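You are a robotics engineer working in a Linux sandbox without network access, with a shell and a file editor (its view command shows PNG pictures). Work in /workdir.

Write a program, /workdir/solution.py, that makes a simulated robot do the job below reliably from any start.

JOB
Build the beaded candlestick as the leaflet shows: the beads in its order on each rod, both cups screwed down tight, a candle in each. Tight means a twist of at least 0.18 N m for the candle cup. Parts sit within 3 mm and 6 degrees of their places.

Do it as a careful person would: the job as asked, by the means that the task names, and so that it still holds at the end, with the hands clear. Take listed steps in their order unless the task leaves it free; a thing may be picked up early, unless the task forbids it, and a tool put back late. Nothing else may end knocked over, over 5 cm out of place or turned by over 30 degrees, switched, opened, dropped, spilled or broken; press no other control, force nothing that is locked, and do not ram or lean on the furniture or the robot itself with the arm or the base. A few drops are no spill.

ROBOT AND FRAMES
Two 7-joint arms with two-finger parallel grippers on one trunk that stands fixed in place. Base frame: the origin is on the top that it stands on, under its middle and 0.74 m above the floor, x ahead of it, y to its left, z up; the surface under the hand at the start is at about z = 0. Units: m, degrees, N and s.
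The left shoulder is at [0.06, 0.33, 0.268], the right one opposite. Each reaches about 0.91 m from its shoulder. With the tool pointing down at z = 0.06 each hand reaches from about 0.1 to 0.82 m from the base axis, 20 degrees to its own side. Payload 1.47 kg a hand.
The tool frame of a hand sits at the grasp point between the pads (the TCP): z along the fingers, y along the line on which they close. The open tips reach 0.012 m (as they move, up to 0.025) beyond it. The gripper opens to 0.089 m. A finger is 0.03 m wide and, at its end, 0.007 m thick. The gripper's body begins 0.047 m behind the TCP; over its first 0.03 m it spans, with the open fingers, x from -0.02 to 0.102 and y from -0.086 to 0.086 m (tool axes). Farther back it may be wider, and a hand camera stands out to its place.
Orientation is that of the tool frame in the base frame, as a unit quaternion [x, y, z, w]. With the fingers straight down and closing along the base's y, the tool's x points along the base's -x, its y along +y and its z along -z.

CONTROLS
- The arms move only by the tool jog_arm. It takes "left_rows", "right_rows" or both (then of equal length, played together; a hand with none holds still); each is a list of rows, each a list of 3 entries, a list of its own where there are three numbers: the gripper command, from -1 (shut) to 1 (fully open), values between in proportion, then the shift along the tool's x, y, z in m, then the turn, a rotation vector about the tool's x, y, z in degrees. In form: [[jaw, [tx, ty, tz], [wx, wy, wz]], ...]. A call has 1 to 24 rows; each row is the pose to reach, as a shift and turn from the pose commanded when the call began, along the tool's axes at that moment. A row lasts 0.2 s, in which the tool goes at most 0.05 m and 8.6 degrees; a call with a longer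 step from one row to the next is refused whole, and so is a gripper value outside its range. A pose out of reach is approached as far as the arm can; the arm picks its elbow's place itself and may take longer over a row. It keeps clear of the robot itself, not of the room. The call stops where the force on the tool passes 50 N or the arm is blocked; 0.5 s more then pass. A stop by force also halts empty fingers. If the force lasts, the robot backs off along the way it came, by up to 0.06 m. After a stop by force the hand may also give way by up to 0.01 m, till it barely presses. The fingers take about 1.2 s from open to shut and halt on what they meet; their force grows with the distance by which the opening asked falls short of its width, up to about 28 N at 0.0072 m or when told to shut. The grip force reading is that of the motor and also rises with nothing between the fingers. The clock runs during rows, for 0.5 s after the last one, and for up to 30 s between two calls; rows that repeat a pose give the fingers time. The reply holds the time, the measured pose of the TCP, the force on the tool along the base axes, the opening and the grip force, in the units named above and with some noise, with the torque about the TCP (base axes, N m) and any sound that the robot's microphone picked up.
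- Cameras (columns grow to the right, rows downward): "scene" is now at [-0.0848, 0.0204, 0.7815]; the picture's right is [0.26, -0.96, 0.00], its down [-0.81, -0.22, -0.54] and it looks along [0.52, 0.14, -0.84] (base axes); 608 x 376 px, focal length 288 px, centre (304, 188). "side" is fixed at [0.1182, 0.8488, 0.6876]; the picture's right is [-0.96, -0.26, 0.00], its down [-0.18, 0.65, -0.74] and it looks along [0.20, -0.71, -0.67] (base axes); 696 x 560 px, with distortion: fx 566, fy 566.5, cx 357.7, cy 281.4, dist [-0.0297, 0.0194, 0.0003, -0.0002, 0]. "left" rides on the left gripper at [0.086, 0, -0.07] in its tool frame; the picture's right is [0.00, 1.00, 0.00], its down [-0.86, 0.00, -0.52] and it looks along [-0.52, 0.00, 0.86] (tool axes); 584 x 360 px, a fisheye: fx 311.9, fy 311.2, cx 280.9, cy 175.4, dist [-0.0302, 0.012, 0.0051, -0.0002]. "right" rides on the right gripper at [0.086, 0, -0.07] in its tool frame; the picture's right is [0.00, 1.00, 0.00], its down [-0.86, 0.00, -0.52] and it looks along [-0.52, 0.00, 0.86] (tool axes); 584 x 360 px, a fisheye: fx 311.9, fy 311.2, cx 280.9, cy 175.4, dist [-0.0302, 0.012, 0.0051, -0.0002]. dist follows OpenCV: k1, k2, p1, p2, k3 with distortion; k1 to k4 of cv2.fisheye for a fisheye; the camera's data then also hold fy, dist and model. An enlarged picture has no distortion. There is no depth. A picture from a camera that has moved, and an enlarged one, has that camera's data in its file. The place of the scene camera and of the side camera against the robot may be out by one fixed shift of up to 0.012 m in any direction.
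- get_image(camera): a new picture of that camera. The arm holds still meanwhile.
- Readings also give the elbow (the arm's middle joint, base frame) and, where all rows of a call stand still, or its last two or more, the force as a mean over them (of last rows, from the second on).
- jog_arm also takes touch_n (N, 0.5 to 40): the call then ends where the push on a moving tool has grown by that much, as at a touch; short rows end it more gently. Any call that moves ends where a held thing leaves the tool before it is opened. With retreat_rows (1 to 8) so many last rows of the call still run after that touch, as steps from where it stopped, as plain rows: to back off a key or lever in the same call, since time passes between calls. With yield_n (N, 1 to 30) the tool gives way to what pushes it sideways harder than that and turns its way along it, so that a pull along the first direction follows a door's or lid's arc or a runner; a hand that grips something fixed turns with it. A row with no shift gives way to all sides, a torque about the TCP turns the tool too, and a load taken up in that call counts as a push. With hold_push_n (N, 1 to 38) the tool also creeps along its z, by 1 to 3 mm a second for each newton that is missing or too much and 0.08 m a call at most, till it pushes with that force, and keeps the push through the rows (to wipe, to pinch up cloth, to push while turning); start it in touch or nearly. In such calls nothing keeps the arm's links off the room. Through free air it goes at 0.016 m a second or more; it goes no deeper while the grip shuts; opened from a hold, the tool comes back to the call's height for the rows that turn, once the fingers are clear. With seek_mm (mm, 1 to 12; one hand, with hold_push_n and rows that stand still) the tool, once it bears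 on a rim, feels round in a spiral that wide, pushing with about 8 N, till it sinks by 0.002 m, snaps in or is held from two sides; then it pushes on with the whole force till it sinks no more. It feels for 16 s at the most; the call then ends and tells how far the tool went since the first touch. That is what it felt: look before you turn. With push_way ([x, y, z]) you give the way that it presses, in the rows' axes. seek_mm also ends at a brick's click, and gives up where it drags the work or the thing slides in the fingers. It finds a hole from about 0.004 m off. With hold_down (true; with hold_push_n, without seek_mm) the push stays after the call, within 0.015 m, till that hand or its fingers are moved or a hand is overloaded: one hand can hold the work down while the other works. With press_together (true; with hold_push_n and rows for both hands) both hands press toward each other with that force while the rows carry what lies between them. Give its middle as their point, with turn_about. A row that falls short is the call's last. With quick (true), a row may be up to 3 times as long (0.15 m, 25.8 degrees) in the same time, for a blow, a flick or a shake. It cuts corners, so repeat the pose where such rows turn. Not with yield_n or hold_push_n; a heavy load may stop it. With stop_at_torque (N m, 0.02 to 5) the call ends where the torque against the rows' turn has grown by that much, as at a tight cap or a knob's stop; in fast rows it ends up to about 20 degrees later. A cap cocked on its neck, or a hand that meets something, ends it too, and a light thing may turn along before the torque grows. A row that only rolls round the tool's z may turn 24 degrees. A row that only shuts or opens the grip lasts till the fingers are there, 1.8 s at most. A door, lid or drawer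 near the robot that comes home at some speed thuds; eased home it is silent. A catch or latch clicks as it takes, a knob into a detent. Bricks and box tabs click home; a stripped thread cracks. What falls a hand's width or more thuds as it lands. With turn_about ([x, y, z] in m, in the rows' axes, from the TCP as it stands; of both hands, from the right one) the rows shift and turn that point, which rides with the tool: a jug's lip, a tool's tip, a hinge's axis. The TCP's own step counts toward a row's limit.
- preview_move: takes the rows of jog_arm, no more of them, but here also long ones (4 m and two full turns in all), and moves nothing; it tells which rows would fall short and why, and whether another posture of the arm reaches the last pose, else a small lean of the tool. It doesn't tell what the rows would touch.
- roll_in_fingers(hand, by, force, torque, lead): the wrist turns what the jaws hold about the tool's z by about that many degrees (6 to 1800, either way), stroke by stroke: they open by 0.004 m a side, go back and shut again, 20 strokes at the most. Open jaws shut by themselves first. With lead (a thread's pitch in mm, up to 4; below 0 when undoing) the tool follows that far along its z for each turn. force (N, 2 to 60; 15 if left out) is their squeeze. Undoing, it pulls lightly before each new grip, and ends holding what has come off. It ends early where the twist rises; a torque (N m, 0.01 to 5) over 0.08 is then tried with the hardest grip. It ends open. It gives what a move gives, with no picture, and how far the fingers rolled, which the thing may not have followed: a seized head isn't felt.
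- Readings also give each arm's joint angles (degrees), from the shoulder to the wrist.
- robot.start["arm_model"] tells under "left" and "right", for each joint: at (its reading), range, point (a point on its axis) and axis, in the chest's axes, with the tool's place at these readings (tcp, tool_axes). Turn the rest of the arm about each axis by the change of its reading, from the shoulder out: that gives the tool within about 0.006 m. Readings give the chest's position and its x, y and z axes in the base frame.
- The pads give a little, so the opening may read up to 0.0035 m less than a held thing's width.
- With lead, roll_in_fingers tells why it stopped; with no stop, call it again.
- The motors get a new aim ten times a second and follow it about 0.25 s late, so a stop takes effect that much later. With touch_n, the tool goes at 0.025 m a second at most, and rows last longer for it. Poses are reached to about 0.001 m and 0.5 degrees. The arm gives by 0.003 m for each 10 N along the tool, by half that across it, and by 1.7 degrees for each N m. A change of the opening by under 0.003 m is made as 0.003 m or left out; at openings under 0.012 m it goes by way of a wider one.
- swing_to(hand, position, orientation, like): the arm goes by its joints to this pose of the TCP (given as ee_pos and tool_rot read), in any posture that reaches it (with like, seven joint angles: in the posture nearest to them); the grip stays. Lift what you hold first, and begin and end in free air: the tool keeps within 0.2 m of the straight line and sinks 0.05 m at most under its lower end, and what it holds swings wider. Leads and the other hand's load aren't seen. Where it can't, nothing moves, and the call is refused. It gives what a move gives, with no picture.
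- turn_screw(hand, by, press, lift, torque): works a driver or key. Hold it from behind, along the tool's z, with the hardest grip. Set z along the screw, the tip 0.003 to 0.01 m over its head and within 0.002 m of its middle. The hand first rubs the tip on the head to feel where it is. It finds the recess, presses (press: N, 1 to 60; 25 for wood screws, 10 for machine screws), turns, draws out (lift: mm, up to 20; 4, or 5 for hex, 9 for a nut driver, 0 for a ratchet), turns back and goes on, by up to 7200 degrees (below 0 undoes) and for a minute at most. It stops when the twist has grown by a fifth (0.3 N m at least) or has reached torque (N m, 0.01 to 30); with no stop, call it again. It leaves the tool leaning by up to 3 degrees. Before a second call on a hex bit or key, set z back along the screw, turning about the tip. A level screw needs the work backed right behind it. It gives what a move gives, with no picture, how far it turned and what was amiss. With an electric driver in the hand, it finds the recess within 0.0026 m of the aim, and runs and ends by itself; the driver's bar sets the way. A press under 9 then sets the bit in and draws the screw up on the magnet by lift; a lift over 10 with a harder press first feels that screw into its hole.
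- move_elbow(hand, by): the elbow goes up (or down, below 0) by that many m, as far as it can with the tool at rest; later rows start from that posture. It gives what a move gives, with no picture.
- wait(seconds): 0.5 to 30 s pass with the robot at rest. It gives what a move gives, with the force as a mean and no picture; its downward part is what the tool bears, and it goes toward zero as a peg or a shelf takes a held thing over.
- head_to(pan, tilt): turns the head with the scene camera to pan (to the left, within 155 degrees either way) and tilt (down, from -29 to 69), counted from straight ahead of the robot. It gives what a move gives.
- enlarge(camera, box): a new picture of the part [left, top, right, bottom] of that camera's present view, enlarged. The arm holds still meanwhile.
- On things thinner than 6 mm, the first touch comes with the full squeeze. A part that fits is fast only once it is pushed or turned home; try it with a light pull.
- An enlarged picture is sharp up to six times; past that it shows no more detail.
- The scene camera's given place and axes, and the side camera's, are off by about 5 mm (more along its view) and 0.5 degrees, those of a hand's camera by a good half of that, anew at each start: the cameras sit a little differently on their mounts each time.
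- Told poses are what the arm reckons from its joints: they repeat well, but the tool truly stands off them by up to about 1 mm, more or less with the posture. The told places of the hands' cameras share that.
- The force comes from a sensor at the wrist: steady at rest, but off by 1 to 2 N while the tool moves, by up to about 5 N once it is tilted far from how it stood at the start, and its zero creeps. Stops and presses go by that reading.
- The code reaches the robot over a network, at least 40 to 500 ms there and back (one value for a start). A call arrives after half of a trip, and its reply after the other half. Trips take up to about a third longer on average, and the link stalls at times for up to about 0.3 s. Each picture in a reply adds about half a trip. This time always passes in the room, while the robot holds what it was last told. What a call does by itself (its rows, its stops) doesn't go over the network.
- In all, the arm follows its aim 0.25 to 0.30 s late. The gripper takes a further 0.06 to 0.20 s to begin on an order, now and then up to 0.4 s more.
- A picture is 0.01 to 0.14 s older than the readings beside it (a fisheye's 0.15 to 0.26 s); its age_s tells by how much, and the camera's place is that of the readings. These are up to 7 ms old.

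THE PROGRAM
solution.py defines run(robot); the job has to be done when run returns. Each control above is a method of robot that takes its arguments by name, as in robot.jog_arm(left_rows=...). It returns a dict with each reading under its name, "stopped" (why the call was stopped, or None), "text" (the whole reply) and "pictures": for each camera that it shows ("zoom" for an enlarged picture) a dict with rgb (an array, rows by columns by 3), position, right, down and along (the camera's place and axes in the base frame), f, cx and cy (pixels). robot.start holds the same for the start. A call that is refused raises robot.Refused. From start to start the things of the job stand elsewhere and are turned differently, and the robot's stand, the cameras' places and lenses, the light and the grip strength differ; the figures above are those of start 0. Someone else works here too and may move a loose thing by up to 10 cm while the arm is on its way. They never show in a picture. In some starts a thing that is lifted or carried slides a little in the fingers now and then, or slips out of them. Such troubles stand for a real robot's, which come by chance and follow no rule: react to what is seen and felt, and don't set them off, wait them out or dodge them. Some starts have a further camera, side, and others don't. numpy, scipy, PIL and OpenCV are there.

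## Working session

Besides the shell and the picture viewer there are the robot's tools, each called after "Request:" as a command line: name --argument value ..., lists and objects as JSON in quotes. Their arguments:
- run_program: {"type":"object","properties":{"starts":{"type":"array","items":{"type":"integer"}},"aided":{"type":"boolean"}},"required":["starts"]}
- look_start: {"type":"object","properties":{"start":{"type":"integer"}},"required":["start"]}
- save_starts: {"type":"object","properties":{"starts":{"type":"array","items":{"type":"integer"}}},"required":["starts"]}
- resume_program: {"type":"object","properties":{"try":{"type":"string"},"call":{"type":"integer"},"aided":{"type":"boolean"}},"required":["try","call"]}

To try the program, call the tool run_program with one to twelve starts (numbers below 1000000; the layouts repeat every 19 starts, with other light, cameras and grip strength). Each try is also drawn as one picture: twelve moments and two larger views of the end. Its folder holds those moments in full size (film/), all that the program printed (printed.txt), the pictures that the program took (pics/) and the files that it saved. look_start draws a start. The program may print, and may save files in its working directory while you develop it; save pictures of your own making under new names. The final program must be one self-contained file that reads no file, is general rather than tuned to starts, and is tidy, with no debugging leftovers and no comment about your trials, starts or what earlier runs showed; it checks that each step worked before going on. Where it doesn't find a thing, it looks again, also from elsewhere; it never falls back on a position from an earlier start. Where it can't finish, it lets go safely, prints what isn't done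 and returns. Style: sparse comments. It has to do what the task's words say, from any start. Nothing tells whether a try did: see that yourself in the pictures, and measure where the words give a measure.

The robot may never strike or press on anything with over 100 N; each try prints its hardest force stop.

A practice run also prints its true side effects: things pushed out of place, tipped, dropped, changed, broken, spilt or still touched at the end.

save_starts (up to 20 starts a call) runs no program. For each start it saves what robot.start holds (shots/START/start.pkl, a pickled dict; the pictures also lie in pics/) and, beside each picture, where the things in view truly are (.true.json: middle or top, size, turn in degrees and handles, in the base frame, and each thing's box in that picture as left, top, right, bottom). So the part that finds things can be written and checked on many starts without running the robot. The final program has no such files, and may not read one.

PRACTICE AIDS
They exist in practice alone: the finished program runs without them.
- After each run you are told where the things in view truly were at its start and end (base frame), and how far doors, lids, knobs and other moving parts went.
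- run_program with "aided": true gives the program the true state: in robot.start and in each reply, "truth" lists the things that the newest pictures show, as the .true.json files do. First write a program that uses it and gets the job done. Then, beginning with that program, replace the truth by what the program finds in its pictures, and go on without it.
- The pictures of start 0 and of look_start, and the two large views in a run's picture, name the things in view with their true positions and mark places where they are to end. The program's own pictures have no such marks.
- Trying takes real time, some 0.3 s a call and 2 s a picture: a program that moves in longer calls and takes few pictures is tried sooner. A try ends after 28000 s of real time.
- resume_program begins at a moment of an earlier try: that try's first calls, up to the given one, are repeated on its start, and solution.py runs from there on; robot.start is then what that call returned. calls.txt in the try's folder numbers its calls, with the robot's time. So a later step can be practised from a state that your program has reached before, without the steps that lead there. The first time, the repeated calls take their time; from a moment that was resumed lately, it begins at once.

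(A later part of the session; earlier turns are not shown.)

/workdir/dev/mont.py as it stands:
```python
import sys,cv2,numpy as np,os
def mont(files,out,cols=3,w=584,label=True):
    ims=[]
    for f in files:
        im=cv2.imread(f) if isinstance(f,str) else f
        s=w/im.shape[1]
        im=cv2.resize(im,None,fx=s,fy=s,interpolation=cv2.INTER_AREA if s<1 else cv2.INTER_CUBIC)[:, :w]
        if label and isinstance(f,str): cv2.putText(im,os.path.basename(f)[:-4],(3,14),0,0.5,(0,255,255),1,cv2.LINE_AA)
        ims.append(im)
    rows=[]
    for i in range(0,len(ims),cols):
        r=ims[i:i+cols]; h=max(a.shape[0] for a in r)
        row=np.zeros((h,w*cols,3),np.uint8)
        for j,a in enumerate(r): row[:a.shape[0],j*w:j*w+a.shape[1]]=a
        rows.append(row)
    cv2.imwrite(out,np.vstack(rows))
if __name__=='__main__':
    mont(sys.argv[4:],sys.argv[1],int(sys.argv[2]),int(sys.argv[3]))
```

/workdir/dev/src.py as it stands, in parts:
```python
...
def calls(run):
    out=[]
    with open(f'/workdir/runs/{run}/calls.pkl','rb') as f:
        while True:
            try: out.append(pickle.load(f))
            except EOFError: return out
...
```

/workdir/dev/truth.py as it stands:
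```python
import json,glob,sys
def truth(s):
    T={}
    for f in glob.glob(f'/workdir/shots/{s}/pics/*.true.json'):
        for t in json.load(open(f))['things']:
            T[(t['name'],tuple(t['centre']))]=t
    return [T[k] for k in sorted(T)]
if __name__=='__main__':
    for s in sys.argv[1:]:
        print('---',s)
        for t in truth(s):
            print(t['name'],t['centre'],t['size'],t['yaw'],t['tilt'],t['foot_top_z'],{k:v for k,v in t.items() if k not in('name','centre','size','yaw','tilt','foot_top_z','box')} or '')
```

```bash
cd /workdir && sed -n 1,340p src/70_job.py
```

```text
# ---------------------------------------------------------------- the job

STATIONS = {"left": (0.62, 0.52, 0.42, 0.32, 0.22, 0.12), "right": (0.02, -0.08, -0.18, -0.28, -0.36)}
TILES = ([85, 0, 290, 205], [272, 0, 477, 205])
TIGHT_TWIST, ASKED_TWIST = 0.22, 0.3


class Lost(Trouble):
    """Something isn't where it was last seen."""


class Job:
    def __init__(self, robot):
        self.rig, self.world = Rig(robot), None
        self.held, self.rest, self.calibrated = dict.fromkeys(HANDS), {}, set()

    # getting about

    def space(self, hand, things=None, other_arm=None):
        return Space(hand, self.world.room, self.world.slabs, self.world.things() if things is None else things,
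                     self.rig.balls(other(hand)) if other_arm is None else other_arm)

    def spaces(self, but=None):
        """Each arm's free space while the other one rests, and under None that of a hand alone."""
        things = self.world.things(but)
        spaces = {hand: self.space(hand, things, whole_arm_balls(other(hand), self.rest[other(hand)], FULL_OPEN))
                  for hand in HANDS}
        return {**spaces, None: self.space("left", things, np.zeros((0, 4)))}

    def boxes(self, hand):
        return self.held[hand].boxes if self.held[hand] else hand_boxes(self.rig.width(hand))

    def near(self):
        return {hand: self.rig.joints(hand) for hand in HANDS}

    def swing(self, hand, q):
        self.rig.swing(self.space(hand, np.vstack([self.world.things(), self.world.headroom()])), q, self.boxes(hand))

    def go(self, hand, poses):
        """Swings to the best of some (place, axes, cost)."""
        space, boxes, options = self.space(hand), self.boxes(hand), []
        for p, R, extra in poses:
            if space.hand_gap(np.array([p]), R, boxes)[0] > 0.01:
                q, cost = ranked_postures(space, p, R, boxes, self.rig.joints(hand))
                options += list(zip(cost[:1] + extra, q))
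        for _, q in sorted(options, key=lambda option: option[0])[:4]:
            with suppress(Trouble):
                self.swing(hand, q)
                return q
        raise Trouble(f"the {hand} hand finds no way")

    def park(self, hand):
        if hand in self.rest:
            if np.abs(self.rig.joints(hand) - self.rest[hand]).max() < 0.15:
                return
            with suppress(Trouble):
                return self.swing(hand, self.rest[hand])
        side = 1 if hand == "left" else -1
        self.rest[hand] = self.go(hand, [
            (np.array([x, side * y, z]), tool_down(side * yaw, tilt), -3 * (z + y))
            for x, y, z, yaw, tilt in product((0.2, 0.26), (0.3, 0.35, 0.42), (0.3, 0.42), (0, 60, -60), (0, 25))])

    def is_clear(self, space, waypoints, R):
        """Whether hand and arm get through straight moves from here."""
        hand, boxes = space.hand, self.boxes(space.hand)
        q, (at, R0) = self.rig.joints(hand), self.rig.aim[hand]
        ends = np.array([at, waypoints[-1]])
        tight = np.maximum(space.hand_gap(ends, np.array([R0, R]), boxes), (-1, 0)) - 0.001
        for p in waypoints:
            line = np.linspace(at, p, int(np.linalg.norm(p - at) / 0.008) + 2)[1:]
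            need = (tight + 0.1 * np.maximum(np.linalg.norm(line[:, None] - ends, axis=2) - 0.015, 0)).min(1)
            if (space.hand_gap(line, R, boxes) < np.minimum(need, 0.007)).any():
                return False
            at, (q, share) = p, follow_line(space, q, p, R, boxes)
            if share < 1:
                return False
        return True

    def way_to(self, space, p, R):
        """Waypoints to a place nearby, straight or over what is between; or None."""
        at = self.rig.aim[space.hand][0]
        arches = [[np.r_[at[:2], z], np.r_[p[:2], z], p] for z in max(at[2], p[2]) + np.array([0, 0.04, 0.1])]
        return next((way for way in [[p]] + arches if self.is_clear(space, way, R)), None)

    def feel_along(self, hand, way, R, touch_n=6):
        for p in way:
            stop = self.rig.line(hand, p, R, touch_n=touch_n)
            self.check_hold(hand)
            if stop:
                raise (Trouble if stop == FELL_SHORT else Lost)(f"the {hand} hand was stopped: {stop}")

    def travel(self, approach, places, R):
        """Takes a hand to the first of the places that it has a way to, if need be by its approach's posture."""
        hand = approach.hand
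        for afresh in (False, True):
            if afresh:
                self.rise(hand)
                self.swing(hand, approach.q)
            for p in places:
                way = self.way_to(self.space(hand), p, R)
                if way:
                    return self.feel_along(hand, way, R)
        raise Trouble("no clear line for the hand")

    def rise(self, hand):
        """Lifts a hand till it is above the rods, or as far as it gets: straight up, or aslant away from the robot."""
        (p, R), boxes, space = self.rig.aim[hand], self.boxes(hand), self.space(hand)
        height = self.world.stand.top + 0.02 - p[2] - (box_corners(boxes) @ R[2]).min()
        if height < 0.005:
            return
        first, ways = p + min(0.012, height) * UP, []
        q = follow_line(space, self.rig.joints(hand), first, R, boxes)[0]
        for slant in (0, 0.4, 1, 2):
            line = first + np.outer(np.arange(0, max(p[2] + height - first[2], 0) + 0.005, 0.005), away_from_robot(p, slant))
            gap = space.hand_gap(line, R, boxes, 0.01)
            last = line[np.cumprod(gap > min(gap[0] - 0.002, 0.003)).sum() - 1]
            last = first + follow_line(space, q, last, R, boxes)[1] * (last - first)
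            ways.append((last[2] - 0.01 * slant, [first, last] if slant else [last]))
        for place in max(ways, key=lambda way: way[0])[1]:
            stop = self.rig.line(hand, place, touch_n=12)
            self.check_hold(hand)
            if stop and stop != FELL_SHORT:
                raise Lost(f"the {hand} hand caught on something")

    def check_hold(self, hand):
        hold = self.held[hand]
        if hold and ("left the tool" in str(self.rig.state.get("stopped"))
                     or self.rig.width(hand) < 0.6 * min(2 * hold.kind.radius, hold.kind.height)):
            self.held[hand] = None
            raise Lost(f"the {hold.kind.name} slipped out of the fingers")

    # looking

    def peek(self, hand, bases, R, targets, before=()):
        """Moves to where the targets show, near one of the bases and away from earlier views, and takes a picture."""
        ring = np.vstack([(0, 0, 0), circles([(r, 0) for r in (0.02, 0.033, 0.046, 0.06, 0.075)], 12)[0]])
        places, hold, space = (np.array(bases)[:, None] + ring).reshape(-1, 3), self.held[hand], self.space(hand)
        balls = hold.balls if hold else ()
        cost = 8 * np.linalg.norm(places - bases[0], axis=1) - 4 * visible_share(places, R, self.boxes(hand), balls, targets)
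        for view in before:
            middle = targets.mean(0)
            cost += 0.08 * np.maximum(20 - angle_between(unit(places + R @ MOUNT_AT - middle), unit(view.at - middle)), 0)
        cost[space.hand_gap(places, R, self.boxes(hand)) < 0.007] = np.inf
        for i in np.argsort(cost)[:min(30, np.isfinite(cost).sum())]:
            way = self.way_to(space, places[i], R)
            if way:
                self.feel_along(hand, way, R)
                p, R = self.rig.pose(hand)
                shown = targets.mean(0) + 0.01 * CORNERS + (targets - targets.mean(0))[:, None]
                return self.rig.look(hand, np.vstack([shown.reshape(-1, 3)] + ([p + hold.hull @ R.T] if hold else [])))
        raise Trouble("no place to look from")

    def read_room(self):
        views = []
        for pan, tilt in ((8, 60), (-10, 52), (25, 52)):
            self.rig.call("head_to", pan=pan, tilt=tilt)
            views.append(self.rig.enlarge("scene", [60, 40, 548, 342]))
            side = side_wall(views)
            back = side and back_wall(views, side)
            if back:
                leaflet = find_leaflet(views, np.array([back - 0.235, side + 0.687, 0]), (0.07, 0.11), 0.004)
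                return Room(side + 0.015, back, *leaflet)
        raise Trouble("the walls weren't found")

    def measure_wall(self):
        """The right elbow works close to the side wall, so the right hand has a closer look at it."""
        room = self.world.room
        self.go("right", [((0.33, -0.28, 0.42) - R @ MOUNT_AT, R, abs(turn) * 0.03) for turn in range(-30, 31, 15)
                          for R in [tool_down(turn - 90, -16)]])
        wall = side_wall([self.rig.enlarge("right", [90, 0, 470, 200])])
        if wall and abs(wall - room.side_wall) < 0.05:
            room.side_wall = wall + 0.003

    def calibrate(self, hand):
        rig, views = self.rig, []
        for opening, sides in ((FULL_OPEN, (1, -1)), (0.03, (0,))):
            width = rig.grip(hand, opening)
            p, R = rig.pose(hand)
            for side in sides:
                middle = (0, side * (width / 2 + 0.003), tip_reach(width) - 0.016)
                views.append(rig.look(hand, p + (middle + CORNERS * (0.013, 0.022, 0.013)) @ R.T))
        offset, share = mount_error(views)
        if share > 0.3:
            rig.offset[hand] = offset
            self.calibrated.add(hand)

    def tiles(self, hand, sway):
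        """Pictures of one hand's half of the table from above."""
        views = []
        for i, y in enumerate(STATIONS[hand]):
            camera = np.array([0.31 + 0.05 * (-1) ** (i + sway), y + 0.02 * math.sin(2 * sway), 0.38])
            with suppress(Trouble):
                self.go(hand, [(camera - R @ MOUNT_AT, R, abs(turn) * 0.03) for yaw, turn in product((90, -90), range(-30, 31, 15))
                               for R in [tool_down(yaw + turn, -16)]])
                if hand not in self.calibrated:
                    self.calibrate(hand)
                if not self.held[hand] and self.rig.opening[hand] < FULL_OPEN:
                    self.rig.grip(hand, FULL_OPEN)
                views += [self.rig.enlarge(hand, box) for box in TILES]
        if not views:
            raise Trouble(f"the {hand} hand can't look at the table")
        self.rig.grey[hand] = table_tone(views)
        for view in views:
            view.grey = np.r_[np.median(tones(view.rgb[::8, ::8])[..., 0]), self.rig.grey[hand][1:]]
        return [view.without(1.15 * self.held[hand].hull) for view in views] if self.held[hand] else views

    def survey(self):
        world, room, views = self.world, self.world.room, []
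        for hand in HANDS:
            self.park(other(hand))
            views += self.tiles(hand, world.surveys)
        self.park("right")
        room.leaflet, room.leaflet_yaw = find_leaflet(views, room.leaflet, (0.03, 0.03), 0.003)
        for view in views:
            view.hide_room(room)
        world.read(views, [hold.kind for hold in self.held.values() if hold])
        world.surveys += 1

    # taking parts

    def choose(self, parts, rod):
        """The grasp and approach for one of the parts, fit for putting it on the rod unless that is None."""
        stand = self.world.stand
        placer = None if rod is None else Placer(stand, rod, self.spaces(), self.near(), 0.002)
        for style in ((stand.top + 0.025, 0.5, FINGER_PLAY, 0.001), (0.11, 1.2, FINGER_PLAY, 0.001),
                      (0.11, 0, 0.0025, -0.0015), (0.08, 1.2, 0.0025, -0.0015)):
            best = choose_grasp(parts, self.spaces, placer, self.near(), Style(rod is None, *style))
            if best:
                return best
        return None

    def pick(self, grasp, down):
        rig, world, hand, part = self.rig, self.world, down.hand, grasp.part
        kind, style = part.kind, grasp.style
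        self.park(other(hand))
        rig.grip(hand, grasp.widths[1] + 2 * style.play)
        self.swing(hand, down.q)
        views, targets = [], part.at + kind.hull[::5] @ frame_on(part.axis).T
        for _ in range(2):
            views.append(self.peek(hand, grasp.p + np.outer((0.055, 0.085, 0.12, 0.17), grasp.lift), grasp.R, targets, views))
        seen = locate_closely(part, views, world.slabs)
        note("seen", kind.name, seen.at, seen.axis, "d", (seen.at - part.at) * 1000, "edges %.2f colour %.2f" % (seen.edges, seen.colour))
        if seen.score < 0.3:
            world.vacant.append(part)
            raise Lost(f"the {kind.name} isn't where it was")
        # A small shift is the survey's own error, which the neighbours share.
        close = np.linalg.norm((seen.at - part.at)[:2]) < 0.004
        shifted = settled(seen, world.slabs, np.r_[(part if close else seen).at[:2], seen.at[2]])
        shift = np.clip(seen.at - shifted.at, (-1, -1, -0.001), (1, 1, 0.0003))
        shifted.failed, shifted.seen_closely = part.failed, True
        world.parts[world.parts.index(part)] = shifted
        space = self.spaces(shifted)[None]
        alike = with_clearance([
            option for option in grasp_options(shifted, space, style._replace(least=min(0, style.least)))
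            if np.trace(option.R.T @ grasp.R) > 2.88 and (style.rough or option.hold.axis @ grasp.hold.axis > 0.999
                                                          and abs((option.hold.at - grasp.hold.at) @ grasp.hold.axis) < 0.008)], space)
        if not alike:
            if not part.seen_closely:
                shifted.failed = list(part.failed)
            raise Trouble(f"the {kind.name} lies otherwise than it seemed")
        grasp = min(alike, key=lambda option: option.cost + 60 * np.linalg.norm(option.hold.at - grasp.hold.at)
                    + 3 - np.trace(option.R.T @ grasp.R))
        (least, most), p, R = grasp.widths, grasp.p + shift, grasp.R
        if abs(rig.opening[hand] - most - 2 * style.play) > 0.001:
            rig.grip(hand, most + 2 * style.play)
        self.travel(down, p + np.outer((0.05, 0.08, down.high[2] - down.low[2]), grasp.lift), R)
        rig.line(hand, p, touch_n=5)
        note("down", (rig.pose(hand)[0] - p) * 1000, rig.force(hand), "hold", grasp.hold.at, grasp.hold.axis)
        if rig.pose(hand)[0][2] > p[2] + 0.002:
            raise Trouble(f"the fingers didn't get round the {kind.name}")
        width = rig.grip(hand, 0)
        note("grip", width, rig.force(hand))
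        if not least - 0.0025 < width < most + 0.0025:
            rig.grip(hand, max(most, width) + 2 * style.play)
            raise Lost(f"the fingers missed the {kind.name}")
        p, R = rig.pose(hand)
        self.held[hand] = Hold(kind, (seen.at - p) @ R * (1, 0, 1), grasp.hold.axis, 3.0 if seen.axis[2] == 1 else 10.0)
        world.parts.remove(shifted)
        self.rise(hand)

    def set_down(self, hand):
        """Puts the held part on a free spot of the table, as near upright as the hand gets it."""
        rig, world, hold = self.rig, self.world, self.held[hand]
        space, spots = self.space(hand), TABLE[48:180:8, ::8].reshape(-1, 3)
        spots = spots[np.linalg.norm(spots - SHOULDER[hand] * (1, 1, 0), axis=1) < 0.55]
        room = np.minimum.reduce([ball_gaps(as_balls(spots, 0)[:, None], np.vstack([space.things[::3], TRUNK_BALLS])),
                                  world.room.gap(spots)] + [slab.outside(spots) for slab in world.slabs])
        spots = spots[np.argsort(-np.minimum(room, 0.08) + 0.1 * np.abs(spots - (0.33, 0.1, 0)).sum(1))[:6]]
        turns = [tool_down(0, tilt) for tilt in sorted(range(-70, 71, 5), key=abs)]
        ups = [(R @ hold.axis)[2] for R in turns]
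        tilts = np.degrees(np.arccos(np.clip(np.abs(ups) if hold.kind.is_bead else ups, -1, 1)))
        unsteady = tilts if hold.kind is DISH else np.minimum(tilts, np.abs(tilts - 90) + 6)
        for k, spot, yaw in product(np.argsort(unsteady.round(), kind="stable"), spots, np.radians(np.arange(0, 360, 30))):
            R = about(2, yaw) @ turns[k]
            low = spot - R @ hold.at + hold.kind.depth_below(R @ hold.axis) * UP
            low[2] = max(low[2], -(box_corners(hold.releasing) @ R[2]).min())
            if space.hand_gap(low + np.outer((0.001, 0.05, 0.1, 0.2), UP), R, hold.releasing, 0.01).min() > 0.008:
                down = approach(space, low, R, (world.stand.top + 0.025) * UP, hold.boxes, rig.joints(hand))
                if down:
                    self.swing(hand, down.q)
                    rig.line(hand, low + 0.006 * UP, touch_n=4)
                    rig.line(hand, low, speed=0.01, touch_n=3)
                    self.let_go(hand)
                    return
        raise Trouble("no room to put the part down")

    def let_go(self, hand):
        self.rig.grip(hand, max(self.rig.width(hand), 2 * self.held[hand].kind.radius) + 2 * FINGER_PLAY)
        self.held[hand] = None
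        self.rise(hand)

    def in_the_way(self, wanted):
        """The fewest near neighbours without which one of the wanted parts could be taken, the last of them first."""
        everything = self.world.parts
        apart = {part: min(np.linalg.norm(part.at - other.at) for other in wanted) for part in everything if part not in wanted}
        near = [part for part in sorted(apart, key=apart.get) if apart[part] < 0.13][:5]
        try:
            for count in range(1, len(near) + 1):
                self.world.parts = [part for part in everything if part not in near[:count]]
                if self.choose(wanted, None):
                    return near[:count][::-1]
        finally:
            self.world.parts = everything
        return []

    def fetch(self, kind, rod):
        """Takes a part of a kind; or moves one, or what is in its way, to where it can be taken."""
        parts = [part for part in self.world.parts if part.kind is kind]
        if not parts:
            raise Lost(f"no {kind.name} is to be seen")
        best = self.choose(parts, rod)
        if not best or best[0].cost > 3:
            rough = self.choose(parts, None)
            best = rough if rough and (not best or rough[0].cost < best[0].cost - 1.5) else best
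        best = best or next(filter(None, (self.choose([part], None) for part in self.in_the_way(parts))), None)
        if not best:
            raise Lost(f"no {kind.name} can be gripped")
        grasp, down = best
```

```bash
cd /workdir && sed -n 340,660p src/70_job.py
```

```text
        grasp, down = best
        note("grasp", kind.name, down.hand, "at", grasp.part.at, grasp.part.axis, "cost %.2f" % grasp.cost, "z", grasp.R[:, 2], not grasp.style.rough)
        try:
            self.pick(grasp, down)
        except Trouble:
            grasp.part.failed.append(grasp.R)
            raise
        if grasp.style.rough:
            self.set_down(down.hand)
            raise Lost(f"a {grasp.part.kind.name} was moved to get at it")

    # putting parts on

    def aim_at(self, hand, rod, onto):
        """Looks at the rod's mouth and at the held part; returns how far above its nominal height the mouth shows."""
        stand, hold = self.world.stand, self.held[hand]
        shape, at = stand.landmark(rod)
        targets = at + shape.hull[::3] + 0.003 * unit(shape.hull[::3] * (1, 1, 0))
        tried, views = [], []
        for low in (0, stand.top + 0.005 - stand.mouth(rod)[2]):
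            for _ in range(2):
                tried.append(self.peek(hand, onto.high - np.outer((low, low / 2, -0.02), UP), onto.R, targets, tried))
                hold.at, hold.axis, share = locate_held(hold, tried[-1:])
                view = tried[-1].without(hold.at + 1.05 * (hold.hull - hold.at))
                fit = locate_upright(shape, views + [view], at, 0.009)
                note("aim", "hold", hold.at * 1000, hold.axis, "%.2f" % share, "mouth", fit.at, (fit.at - at) * 1000, "%.2f" % fit.share)
                if fit.share > 0.3:
                    views.append(view)
                    break
            else:
                raise Lost("the rod isn't where it was")
        if share < 0.25:
            raise Trouble(f"the {hold.kind.name} doesn't show well in the fingers")
        stand.tips[rod][:2] = fit.at[:2]
        return fit.at[2] - at[2]

    def put_on(self, hand, rod):
        rig, stand, hold = self.rig, self.world.stand, self.held[hand]
        kind = hold.kind
        self.park(other(hand))
        onto = Placer(stand, rod, self.spaces(), self.near()).plan(hand, hold)
        if not onto:
            hold.failures += 9
            raise Trouble(f"the {kind.name} can't go on as it is held")
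        self.swing(hand, onto.q)
        higher = self.aim_at(hand, rod, onto)
        if angle_between(onto.R @ hold.axis, UP) > 15:
            raise Trouble(f"the {kind.name} has turned in the fingers")
        R, placer = turn_between(onto.R @ hold.axis, UP) @ onto.R, Placer(stand, rod, self.spaces(), self.near())
        mouth, trim = placer.mouth + higher * UP, higher * UP
        self.travel(onto, placer.tcp(hold, R, mouth[2] + np.array([0.02, 0.03, 0.045])), R)
        lowest = placer.lowest(hand, hold, rig.joints(hand), R, (rig.aim[hand][0] + R @ hold.bottom)[2])
        if lowest is None:
            raise Trouble(f"the {kind.name} can't be lowered as it is held")

        def lower(z, **options):
            stop = rig.line(hand, placer.tcp(hold, R, z) + trim, R, **options)
            self.check_hold(hand)
            p, turned = rig.pose(hand)
            return stop, mouth - (p + turned @ hold.bottom)

        stop, off = lower(placer.mouth[2] + 0.009, speed=0.05, touch_n=5)
        trim[:2] += off[:2]
        free = rig.force(hand)
        for force in (4.5, 4.5, 7) if kind is CUP else (7, 10, 13):
            stop, off = lower(max(placer.mouth[2] - 0.008, lowest), speed=0.01, touch_n=force)
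            push = rig.force(hand) - free
            note("enter", bool(stop), off * 1000, push)
            if off[2] > (0.0012 if kind is CUP else 0.0045):
                break
            # An early touch shows that the part is farther along the camera's sight than was thought.
            sight = unit(hold.at - MOUNT_AT)
            if off[2] < -0.001 and (R @ sight)[2] < -0.4:
                farther = sight * off[2] / (R @ sight)[2]
                hold.at, hold.taken = hold.at + farther, (hold.taken[0] + farther, hold.taken[1])
            else:
                # Leaning on the mouth's chamfer tells which way its middle lies.
                lower(placer.mouth[2] - off[2] - 0.003, speed=0.01)
                push = rig.force(hand) - free
                note("lean", push)
                trim[:2] += np.clip(0.0006 * push[:2], -0.001, 0.001)
            rig.line(hand, rig.pose(hand)[0] + 0.005 * UP, R)
            lower(placer.mouth[2] + 0.004, speed=0.05)
        else:
            raise Trouble(f"the {kind.name} didn't go on")
        for _ in range(3 if kind is not CUP else 0):
            if np.linalg.norm(push[:2]) > 1.2:
                trim[:2] += 0.0007 * unit(push[:2])
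            stop, off = lower(lowest, touch_n=6)
            push = rig.force(hand) - free
            note("lower", bool(stop), off * 1000, push, "fall %.3f" % (mouth[2] - off[2] - placer.seat))
            if not stop or mouth[2] - off[2] < lowest + 0.005:
                break
        stand.stacks[rod].append(kind)
        self.let_go(hand)
        self.confirm(hand, rod)

    def confirm(self, hand, rod):
        """Sees that the newest part sits on its rod; in doubt, looks for it on the table."""
        stand, views, share = self.world.stand, [], 0.2
        part, (p, R) = stand.parts(rod)[-1], self.rig.aim[hand]
        kind = part.kind
        for _ in range(3):
            with suppress(Trouble):
                views.append(self.peek(hand, p + np.outer((0, 0.03), UP), R, part.at + kind.hull[::5], views))
                fit = locate_upright(kind, views, part.at, 0.005)
                share, colour = fit.share, colour_share(kind, views, fit.at, UP)
                note("confirm", (fit.at - part.at) * 1000, "%.2f %.2f" % (share, colour))
                if share > 0.28 and colour > 0.3:
                    return
        stand.stacks[rod].pop()
        self.survey()
        loose = sorted((part for part in self.world.parts if part.kind is kind), key=lambda part: part.score)
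        missing = kind.count - (stand.stacks[TALL] + stand.stacks[SHORT]).count(kind)
        if share < 0.17 or len(loose) == missing and loose[0].score > 0.42:
            raise Trouble(f"the {kind.name} didn't stay on")
        stand.stacks[rod].append(kind)
        if len(loose) == missing:
            self.world.parts.remove(loose[0])

    def recover(self, trouble, attempt):
        note("TROUBLE", trouble)
        lost = isinstance(trouble, Lost) or attempt % 3 == 2
        for hand in HANDS:
            try:
                self.rise(hand)
                self.check_hold(hand)
            except Lost:
                lost = True
        for hand, hold in self.held.items():
            if hold:
                hold.failures += 1
                if hold.failures > 3:
                    self.set_down(hand)
                    lost = True
        if lost:
            self.survey()

    def persist(self, step):
        """Runs a step till it works, looking again after each trouble."""
        for attempt in range(15):
            try:
                return step()
            except Trouble as trouble:
                reason = trouble
            with suppress(Trouble):
                self.recover(reason, attempt)
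        raise reason

    def add(self, rod):
        """Brings the next part of the leaflet onto a rod."""
        stack = self.world.stand.stacks[rod]
        kind, count = (LEAFLET_ORDER[rod] + (CANDLE,))[len(stack)], len(stack)

        def step():
            for hand, hold in self.held.items():
                if hold and hold.kind is not kind:
                    self.set_down(hand)
                    raise Lost("a part was put down")
            if len(stack) == count:
                if not any(self.held.values()):
                    self.fetch(kind, rod)
                self.put_on(next(hand for hand in HANDS if self.held[hand]), rod)
            if kind is CUP:
                self.tighten(rod)

        self.persist(step)

    # screwing the cups down

    def plan_screwing(self, rod):
        """The approaches of the hand that turns the cup and of the one that holds the base down."""
        stand, shut = self.world.stand, hand_boxes(0)
        cup, plate, rise = stand.parts(rod)[-1], stand.plate, stand.top + 0.025
        low, boxes = cup.at + 0.024 * UP, hand_boxes(2 * CUP.radius + 0.012)
        sweep = as_balls(low + circles([(0.085, 0.076), (0.04, 0.06), (0.04, 0.12)], 16)[0], 0.035)
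        things, corners, presses = self.world.things(), box_corners(shut)[:16], []
        spots = list(product((-0.012, 0, 0.012), (0.028, -0.028))) + list(product((0.081, -0.081), (0.018, 0, -0.018)))
        for (x, y), yaw, tilt, roll in product(spots, range(0, 360, 30), (30, 42, 54), range(0, 360, 90)):
            R = tool_down(math.degrees(plate.yaw) + yaw, tilt) @ about(2, math.radians(roll))
            tips = corners @ R.T
            p = plate.world((x, y), plate.top) - tips[tips[:, 2] < tips[:, 2].min() + 0.002].mean(0)
            presses.append((p, R))
        space = self.space("left", np.vstack([things, sweep]), np.zeros((0, 4)))
        p, R = (np.array(column) for column in zip(*presses))
        gap = np.min([space.hand_gap(p + 0.012 * UP - back * R[:, :, 2], R, shut, 0.01) for back in (0, 0.03, 0.07, 0.12)], 0)
        presses = [presses[i] for i in np.argsort(-gap)[:(gap > 0.008).sum()]]
        best, best_cost = None, np.inf
        for hand, space in list(self.spaces().items())[:2]:
            overs = [approach(space, low, tool_down(yaw), 0.07 * UP, boxes, self.rig.joints(hand)) for yaw in range(0, 360, 30)]
            overs = [over._replace(cost=over.cost + 0.3 * abs(over.q[6])) for over in overs if over]
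            if not overs:
                continue
            over, helper = min(overs, key=lambda over: over.cost), other(hand)
            arm = whole_arm_balls(hand, over.q, 0.04) + (0, 0, 0, 0.015)
            space, found = self.space(helper, things, np.vstack([arm, arm - (0, 0, 0.07, 0), sweep])), 0
            for p, R in presses:
                high = p + 0.012 * UP - 0.16 * R[:, 2]
                if found < 12 and space.hand_gap(np.linspace(p + 0.012 * UP, high, 6), R, shut, 0.01).min() > 0.008:
                    press = approach(space, p, R, high - p, shut, self.rig.joints(helper))
                    found += bool(press)
                    if press and over.cost + press.cost < best_cost:
                        best, best_cost = (over, press), over.cost + press.cost
        if not best:
            raise Trouble("the hands can't both get at the candlestick")
        return best

    def twist(self, hand):
        """Turns the cup on with the hardest grip, in small steps, and returns the greatest twist that it stood."""
        rig = self.rig
        opening = rig.opening[hand]
        if abs(rig.grip(hand, 0) - 2 * CUP.radius) > 0.003:
            rig.grip(hand, opening)
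            raise Lost("the cup isn't between the fingers")
        before, twists = rig.twist(hand), [0.0]
        while len(twists) < 18 and twists[-1] < ASKED_TWIST:
            rig.call("jog_arm", **{hand + "_rows": [[-1, [0, 0, 0], [0, 0, 0.7]]] * 2})
            twists.append(rig.twist(hand) - before)
        note("twist", np.round(twists, 2))
        rig.grip(hand, opening)
        rig.aim[hand] = rig.pose(hand)
        return max(twists)

    def screw(self, hand, rod):
        """Rolls the cup down its thread till it is tight."""
        rig, stand = self.rig, self.world.stand
        for _ in range(8):
            reply = rig.call("roll_in_fingers", hand=hand, by=1080, lead=1, torque=ASKED_TWIST, force=15)
            rig.aim[hand], rig.opening[hand] = rig.pose(hand), rig.width(hand)
            stand.turned[rod] += abs(reply.get("fingers rolled", 0))
            note("rolled", reply.get("fingers rolled"), stand.turned[rod], reply["stopped"], rig.pose(hand)[0], rig.force(other(hand)))
            if reply["stopped"] and self.twist(hand) > TIGHT_TWIST:
                stand.tight[rod] = True
                return
            if stand.turned[rod] > 2 * THREAD_DEGREES:
                break
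        raise Trouble("the cup didn't get tight")

    def find_cup(self, views, rod):
        """The fit of the cup on a rod, however far down its thread it is."""
        at = self.world.stand.parts(rod)[-1].at
        return max((locate_upright(CUP, views, at + lift * UP, 0.009) for lift in (0, -0.0025, 0.0025)), key=lambda fit: fit.share)

    def tighten(self, rod):
        rig, stand = self.rig, self.world.stand
        over, press = self.plan_screwing(rod)
        hand, helper = over.hand, press.hand
        note("screw", hand, np.degrees(over.q), "press", press.low, press.R[:, 2], np.degrees(press.q))
        self.park(helper)
        rig.grip(hand, 2 * CUP.radius + 0.012)
        self.swing(hand, over.q)
        cup, views = stand.parts(rod)[-1], []
        for _ in range(2):
            views.append(self.peek(hand, over.low + np.outer((0.05, 0.08), UP), over.R, cup.at + CUP.hull[::5], views))
        fit = self.find_cup(views, rod)
        note("cup", (fit.at - cup.at) * 1000, "%.2f" % fit.share)
        if fit.share < 0.3:
            raise Lost("the cup isn't where it was")
        stand.tips[rod][:2] = fit.at[:2]
        self.travel(over, [over.low + fit.at - cup.at + 0.05 * UP], over.R)
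        rig.grip(helper, 0)
        self.swing(helper, press.q)
        try:
            self.feel_along(helper, [press.low + 0.012 * UP], press.R)
            if not rig.line(helper, press.low - 0.006 * UP, speed=0.01, touch_n=3):
                raise Lost("the base isn't under the finger")
            rig.call("jog_arm", **{helper + "_rows": [[-1, [0, 0, 0], [0, 0, 0]]] * 8},
                     hold_push_n=15, hold_down=True, push_way=(-press.R[2]).tolist())
            rig.aim[helper] = rig.pose(helper)
            note("pressing", rig.pose(helper)[0] - press.low, rig.force(helper))
            last = locate_upright(CUP, [rig.look(hand, fit.at + 1.3 * CUP.hull)], fit.at, 0.004)
            note("cup again", (last.at - fit.at) * 1000, "%.2f" % last.share)
            self.feel_along(hand, [over.low + (last.at if last.share > 0.3 else fit.at) - cup.at], over.R)
            self.screw(hand, rod)
        finally:
            rig.line(hand, rig.aim[hand][0] + 0.04 * UP, touch_n=12)
            rig.line(helper, rig.aim[helper][0] + 0.012 * UP)
            rig.line(helper, press.high, press.R, touch_n=12)
            self.rise(helper)

    def build(self):
        self.world = World(self.read_room())
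        with suppress(Trouble):
            self.park("right")
            self.measure_wall()
        self.persist(self.survey)
        for step in range(len(LEAFLET_ORDER[TALL])):
            for rod in (TALL, SHORT):
                if step < len(LEAFLET_ORDER[rod]):
                    self.add(rod)
        for rod in (SHORT, TALL):
            self.add(rod)

    def finish(self):
        for hand in HANDS:
            with suppress(Trouble):
                self.rise(hand)
                if self.held[hand]:
                    self.set_down(hand)
                self.park(hand)

    def report(self):
        for rod, name in enumerate(ROD_NAMES):
            stand = self.world.stand if self.world else Stand()
            missing = [kind.name for kind in (LEAFLET_ORDER[rod] + (CANDLE,))[len(stand.stacks[rod]):]]
            if CUP in stand.stacks[rod] and not stand.tight[rod]:
                missing.insert(0, "tightening the cup")
            print(f"{name} rod: " + ("not done: " + ", ".join(missing) if missing else "done"))


def run(robot):
    job = Job(robot)
    try:
        job.build()
    except Trouble as trouble:
        print("Stopped:", trouble)
    if job.world:
        job.finish()
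    job.report()
```

```bash
cd /workdir && cat dev/src.py dev/wj.py && sed -n 495,512p runs/026_start14/calls.txt | cut -c1-400; ls runs/026_start14
```

```text
import glob,sys
sys.path.insert(0,'/workdir/dev')
for _f in sorted(glob.glob('/workdir/src/*.py')): exec(compile(open(_f).read(),_f,'exec'))
import pickle,time
def note(*a): pass
from mont import mont
from truth import truth
np.set_printoptions(precision=4,suppress=True,linewidth=200)
def calls(run):
    out=[]
    with open(f'/workdir/runs/{run}/calls.pkl','rb') as f:
        while True:
            try: out.append(pickle.load(f))
            except EOFError: return out
def decode(p):
    p=dict(p); p['rgb']=cv2.imdecode(np.frombuffer(p['rgb'],np.uint8),1)[...,::-1].copy(); return p
def views_of(run,offsets=None):
    """(call index, camera, box, View, state) for each enlarge of a recorded run."""
    class Fake:
        Refused=Exception
    C=calls(run); f=Fake(); f.start=C[0][2]; rig=Rig(f); out=[]
    if offsets: rig.offset.update(offsets)
    for i,(n,k,r) in enumerate(C):
        if 'left_ee_pos' in r: rig.state=r
        if n=='enlarge' and 'refused' not in r:
            f.enlarge=lambda **kk: {'pictures':{'zoom':decode(r['pictures']['zoom'])}}
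            v=rig.enlarge(k['camera'],k['box']); v.index=i; v.box=k['box']; v.state=rig.state; out.append(v)
    return out
def ortho(views,x0,x1,y0,y1,res,z):
    X,Y=np.meshgrid(np.arange(x1,x0,-res),np.arange(y1,y0,-res),indexing='ij'); P=np.stack([X,Y,0*X+z],-1)
    best=np.full(X.shape,-1.); img=np.zeros(X.shape+(3,),np.uint8)
    for v in views:
        w=np.where(v.shows(P),unit(v.at-P)[...,2],-2); m=w>best; img[m]=sample(v.rgb,v.project(P))[m]; best=np.maximum(best,w)
    return img[...,::-1].copy()
from cap import *
class Fake: Refused=Exception
def job_at(run,call):
    """A Job with the world of the last survey at or before a call (parked arms)."""
    c=Cap(run); f=Fake(); f.start=c.C[0][2]; j=Job(f)
    n,i,a,k=[it for it in c.items if it[0]=='world' and it[1]<=call][-1]; room,boards,tips,parts=c.dec(a)
    rd=[it for it in c.items if it[0]=='read' and it[1]==i][-1][2]
    w=j.world=World(room); w.boards,w.parts=boards,parts; w.stand.tips=tips; w.stand.stacks=tuple(c.dec(rd[3])); w.stand.tight=rd[4]
    def swing(hand,q): j.rig.state={**j.rig.state,hand+'_joint angles':np.degrees(q)}
    j.swing=swing
    for h in('right','left'): j.park(h)
    return j
def set_state(j,run,call):
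    C=calls(run); j.rig.state=next(c[2] for c in C[call::-1] if 'left_ee_pos' in c[2]); j.rig.aim={h:j.rig.pose(h) for h in HANDS}
def terms(self,q,boxes):
    origins, axes = link_frames(self.hand, q); balls = arm_balls(self.hand, origins, axes)
    moving, far = balls[:, BALL_LINK >= 1], balls[:, BALL_LINK >= 3]
    d=dict(room=(self.room.gap(moving[..., :3])-moving[...,3]).min(1)-.01,table=(moving[..., 2]-0.04-moving[..., 3]).min(1)-0.01,foreign=ball_gaps(moving, self.foreign) - 0.01,robot=ball_gaps(far, self.robot),tall=ball_gaps(far, self.tall) - 0.015,
      fold=ball_gaps(balls[:, BALL_LINK >= 4], balls[:, BALL_LINK <= 1]),hand=boxes_to_balls(origins[6], axes[6], OPEN_HAND, balls[:, BALL_LINK <= 3]) - 0.01)
    return {k:round(1000*float(v[0])) for k,v in d.items() if v[0]<0.03}
class Free:
    def __init__(s,h): s.hand=h
    def arm_gap(s,q,b): return np.ones(len(q))
495 1177.8 s jog_arm
496 1182.0 s jog_arm
497 1183.2 s jog_arm
498 1183.3 s enlarge
499 1185.4 s jog_arm
500 1187.7 s swing_to
501 1195.0 s jog_arm
502 1195.2 s enlarge
503 1199.3 s jog_arm
504 1199.5 s enlarge
505 1204.1 s jog_arm
506 1206.0 s jog_arm
507 1208.1 s jog_arm
508 1215.7 s jog_arm
509 1217.3 s jog_arm
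510 1219.3 s swing_to
511 1222.0 s swing_to
512 1229.4 s jog_arm
calls.pkl
calls.txt
cap.pkl
film
film.png
log.txt
pics
printed.txt
solution.py
```

```bash
cd /workdir/dev && export OMP_NUM_THREADS=1 OPENBLAS_NUM_THREADS=1; cat > t30.py <<'E'
from src import *
import sys
run=sys.argv[1]; C=calls(run)
for i in map(int,sys.argv[2:]):
    n,k,r=C[i]
    print(i,n,{a:(b if 'rows' not in a else (len(b),np.round(b[-1][1],4))) for a,b in k.items()})
    print(r.get('text','')[:1200]); print()
E
python3 t30.py 026_start14 505 506 517 518
```

```text
505 jog_arm {'left_rows': (4, array([0.0346, 0.0445, 0.0506])), 'touch_n': 6}
t: 1204.1
left_ee_pos: [0.1831, 0.3041, 0.0777]
left_tool_rot: [0.052, 0.905, 0.024, -0.422]
left_contact_force: [-0.5, 0.8, 1.5]
left_wrist_torque: [-0.14, -0.22, 0.12]
left_gripper_width: 0.0319
left_finger_force: 0.1
left_joint angles: [93.2, -51.8, -90.9, 152.4, -33.0, 91.6, -138.4]
left_elbow: [0.1249, 0.558, 0.4481]
right_ee_pos: [0.26, -0.2999, 0.4206]
right_tool_rot: [0.5, 0.866, -0.002, 0.0]
right_contact_force: [0.3, -0.5, -0.2]
right_wrist_torque: [0.06, 0.04, -0.02]
right_gripper_width: 0.0319
right_finger_force: 0.1
right_joint angles: [-7.4, -48.8, 7.2, 122.7, 5.5, 105.9, -121.2]
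right_elbow: [-0.124, -0.299, 0.4999]
left joints allow a turn about the tool's z of: [70.0, -350.0]
chest position: [0.0, -0.0001, 0.268]
chest axes: [[1.0, 0.0, 0.0], [0.0, 1.0, 0.0], [0.0, 0.0, 1.0]]
head pan, tilt: [8.1, 60.1]

506 jog_arm {'left_rows': (3, array([-0.0223, -0.    ,  0.0512])), 'touch_n': 5}
t: 1206.0
left_ee_pos: [0.1712, 0.3056, 0.0542]
left_tool_rot: [0.052, 0.905, 0.024, -0.422]
left_contact_force: [-0.8, 0.9, 1.6]
left_wrist_torque: [-0.15, -0.27, 0.13]
left_gripper_width: 0.0319
left_finger_force: 0.1
left_joint angles: [94.5, -51.7, -95.9, 154.7, -36.7, 87.8, -138.1]
left_elbow: [0.1309, 0.5589, 0.445]
left hand out of reach, approached as far as the arm can: row 2 (row 2: the arm would meet the robot's body; short by 0.029 m and 0.0 degrees)
right_ee_pos: [0.26, -0.3, 0.4206]
right_tool_rot: [0.5, 0.866, -0.002, 0.0]
right_contact_force: [0.3, -0.4, -0.2]
right_wrist_torque: [0.05, 0.04, -0.02]
right_gripper_width: 0.0319
right_finger_force: 0.1
right_joint angles: [-7.4, -48.8, 7.2, 122.7, 5.5, 105.9, -121.2]
right_elbow: [-0.124, -0.299, 0.4999]
left joints allow a turn about the tool's z of: [20.0, 0.0]
chest position: [0.0, -0.0001, 0.268]
chest axes: [[1.0, 0.0, 0.0], [0.0, 1.0, 0.0], [0.0, 0.0, 1.0]]
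head pan, tilt: [8.1, 60.1]

517 jog_arm {'left_rows': (3, array([0.004 , 0.058 , 0.0028])), 'touch_n': 6}
t: 1238.5
left_ee_pos: [0.1754, 0.3023, 0.081]
left_tool_rot: [0.957, -0.126, -0.257, -0.035]
left_contact_force: [-0.6, 1.0, 1.0]
left_wrist_torque: [-0.17, -0.14, 0.08]
left_gripper_width: 0.0319
left_finger_force: 0.1
left_joint angles: [70.2, -55.5, -64.7, 167.5, -38.2, 85.2, 36.4]
left_elbow: [0.0272, 0.561, 0.4521]
right_ee_pos: [0.26, -0.3, 0.4206]
right_tool_rot: [0.5, 0.866, -0.002, 0.0]
right_contact_force: [0.4, -0.3, -0.1]
right_wrist_torque: [0.04, 0.05, -0.02]
right_gripper_width: 0.0319
right_finger_force: 0.0
right_joint angles: [-7.4, -48.8, 7.2, 122.7, 5.5, 105.9, -121.2]
right_elbow: [-0.124, -0.299, 0.4999]
left joints allow a turn about the tool's z of: [40.0, -40.0]
chest position: [0.0, -0.0001, 0.268]
chest axes: [[1.0, 0.0, 0.0], [0.0, 1.0, 0.0], [0.0, 0.0, 1.0]]
head pan, tilt: [8.1, 60.1]

518 jog_arm {'left_rows': (3, array([ 0.0034, -0.    ,  0.0558])), 'touch_n': 5}
t: 1240.2
left_ee_pos: [0.1645, 0.3041, 0.0588]
left_tool_rot: [0.957, -0.127, -0.258, -0.035]
left_contact_force: [-0.5, 0.5, 0.5]
left_wrist_torque: [-0.11, -0.11, 0.05]
left_gripper_width: 0.0319
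left_finger_force: 0.0
left_joint angles: [69.4, -53.0, -68.5, 170.5, -41.9, 80.5, 36.1]
left_elbow: [0.0268, 0.5561, 0.46]
left hand out of reach, approached as far as the arm can: row 1 (row 1: the arm would meet the robot's body; short by 0.004 m and 0.0 degrees)
right_ee_pos: [0.26, -0.2999, 0.4206]
right_tool_rot: [0.5, 0.866, -0.002, 0.0]
right_contact_force: [0.4, -0.5, -0.1]
right_wrist_torque: [0.06, 0.05, -0.01]
right_gripper_width: 0.0319
right_finger_force: 0.1
right_joint angles: [-7.4, -48.8, 7.2, 122.7, 5.5, 105.9, -121.2]
right_elbow: [-0.1238, -0.2999, 0.5002]
left joints allow a turn about the tool's z of: [0.0, 0.0]
chest position: [0.0, -0.0001, 0.268]
chest axes: [[1.0, 0.0, 0.0], [0.0, 1.0, 0.0], [0.0, 0.0, 1.0]]
head pan, tilt: [8.1, 60.1]
```

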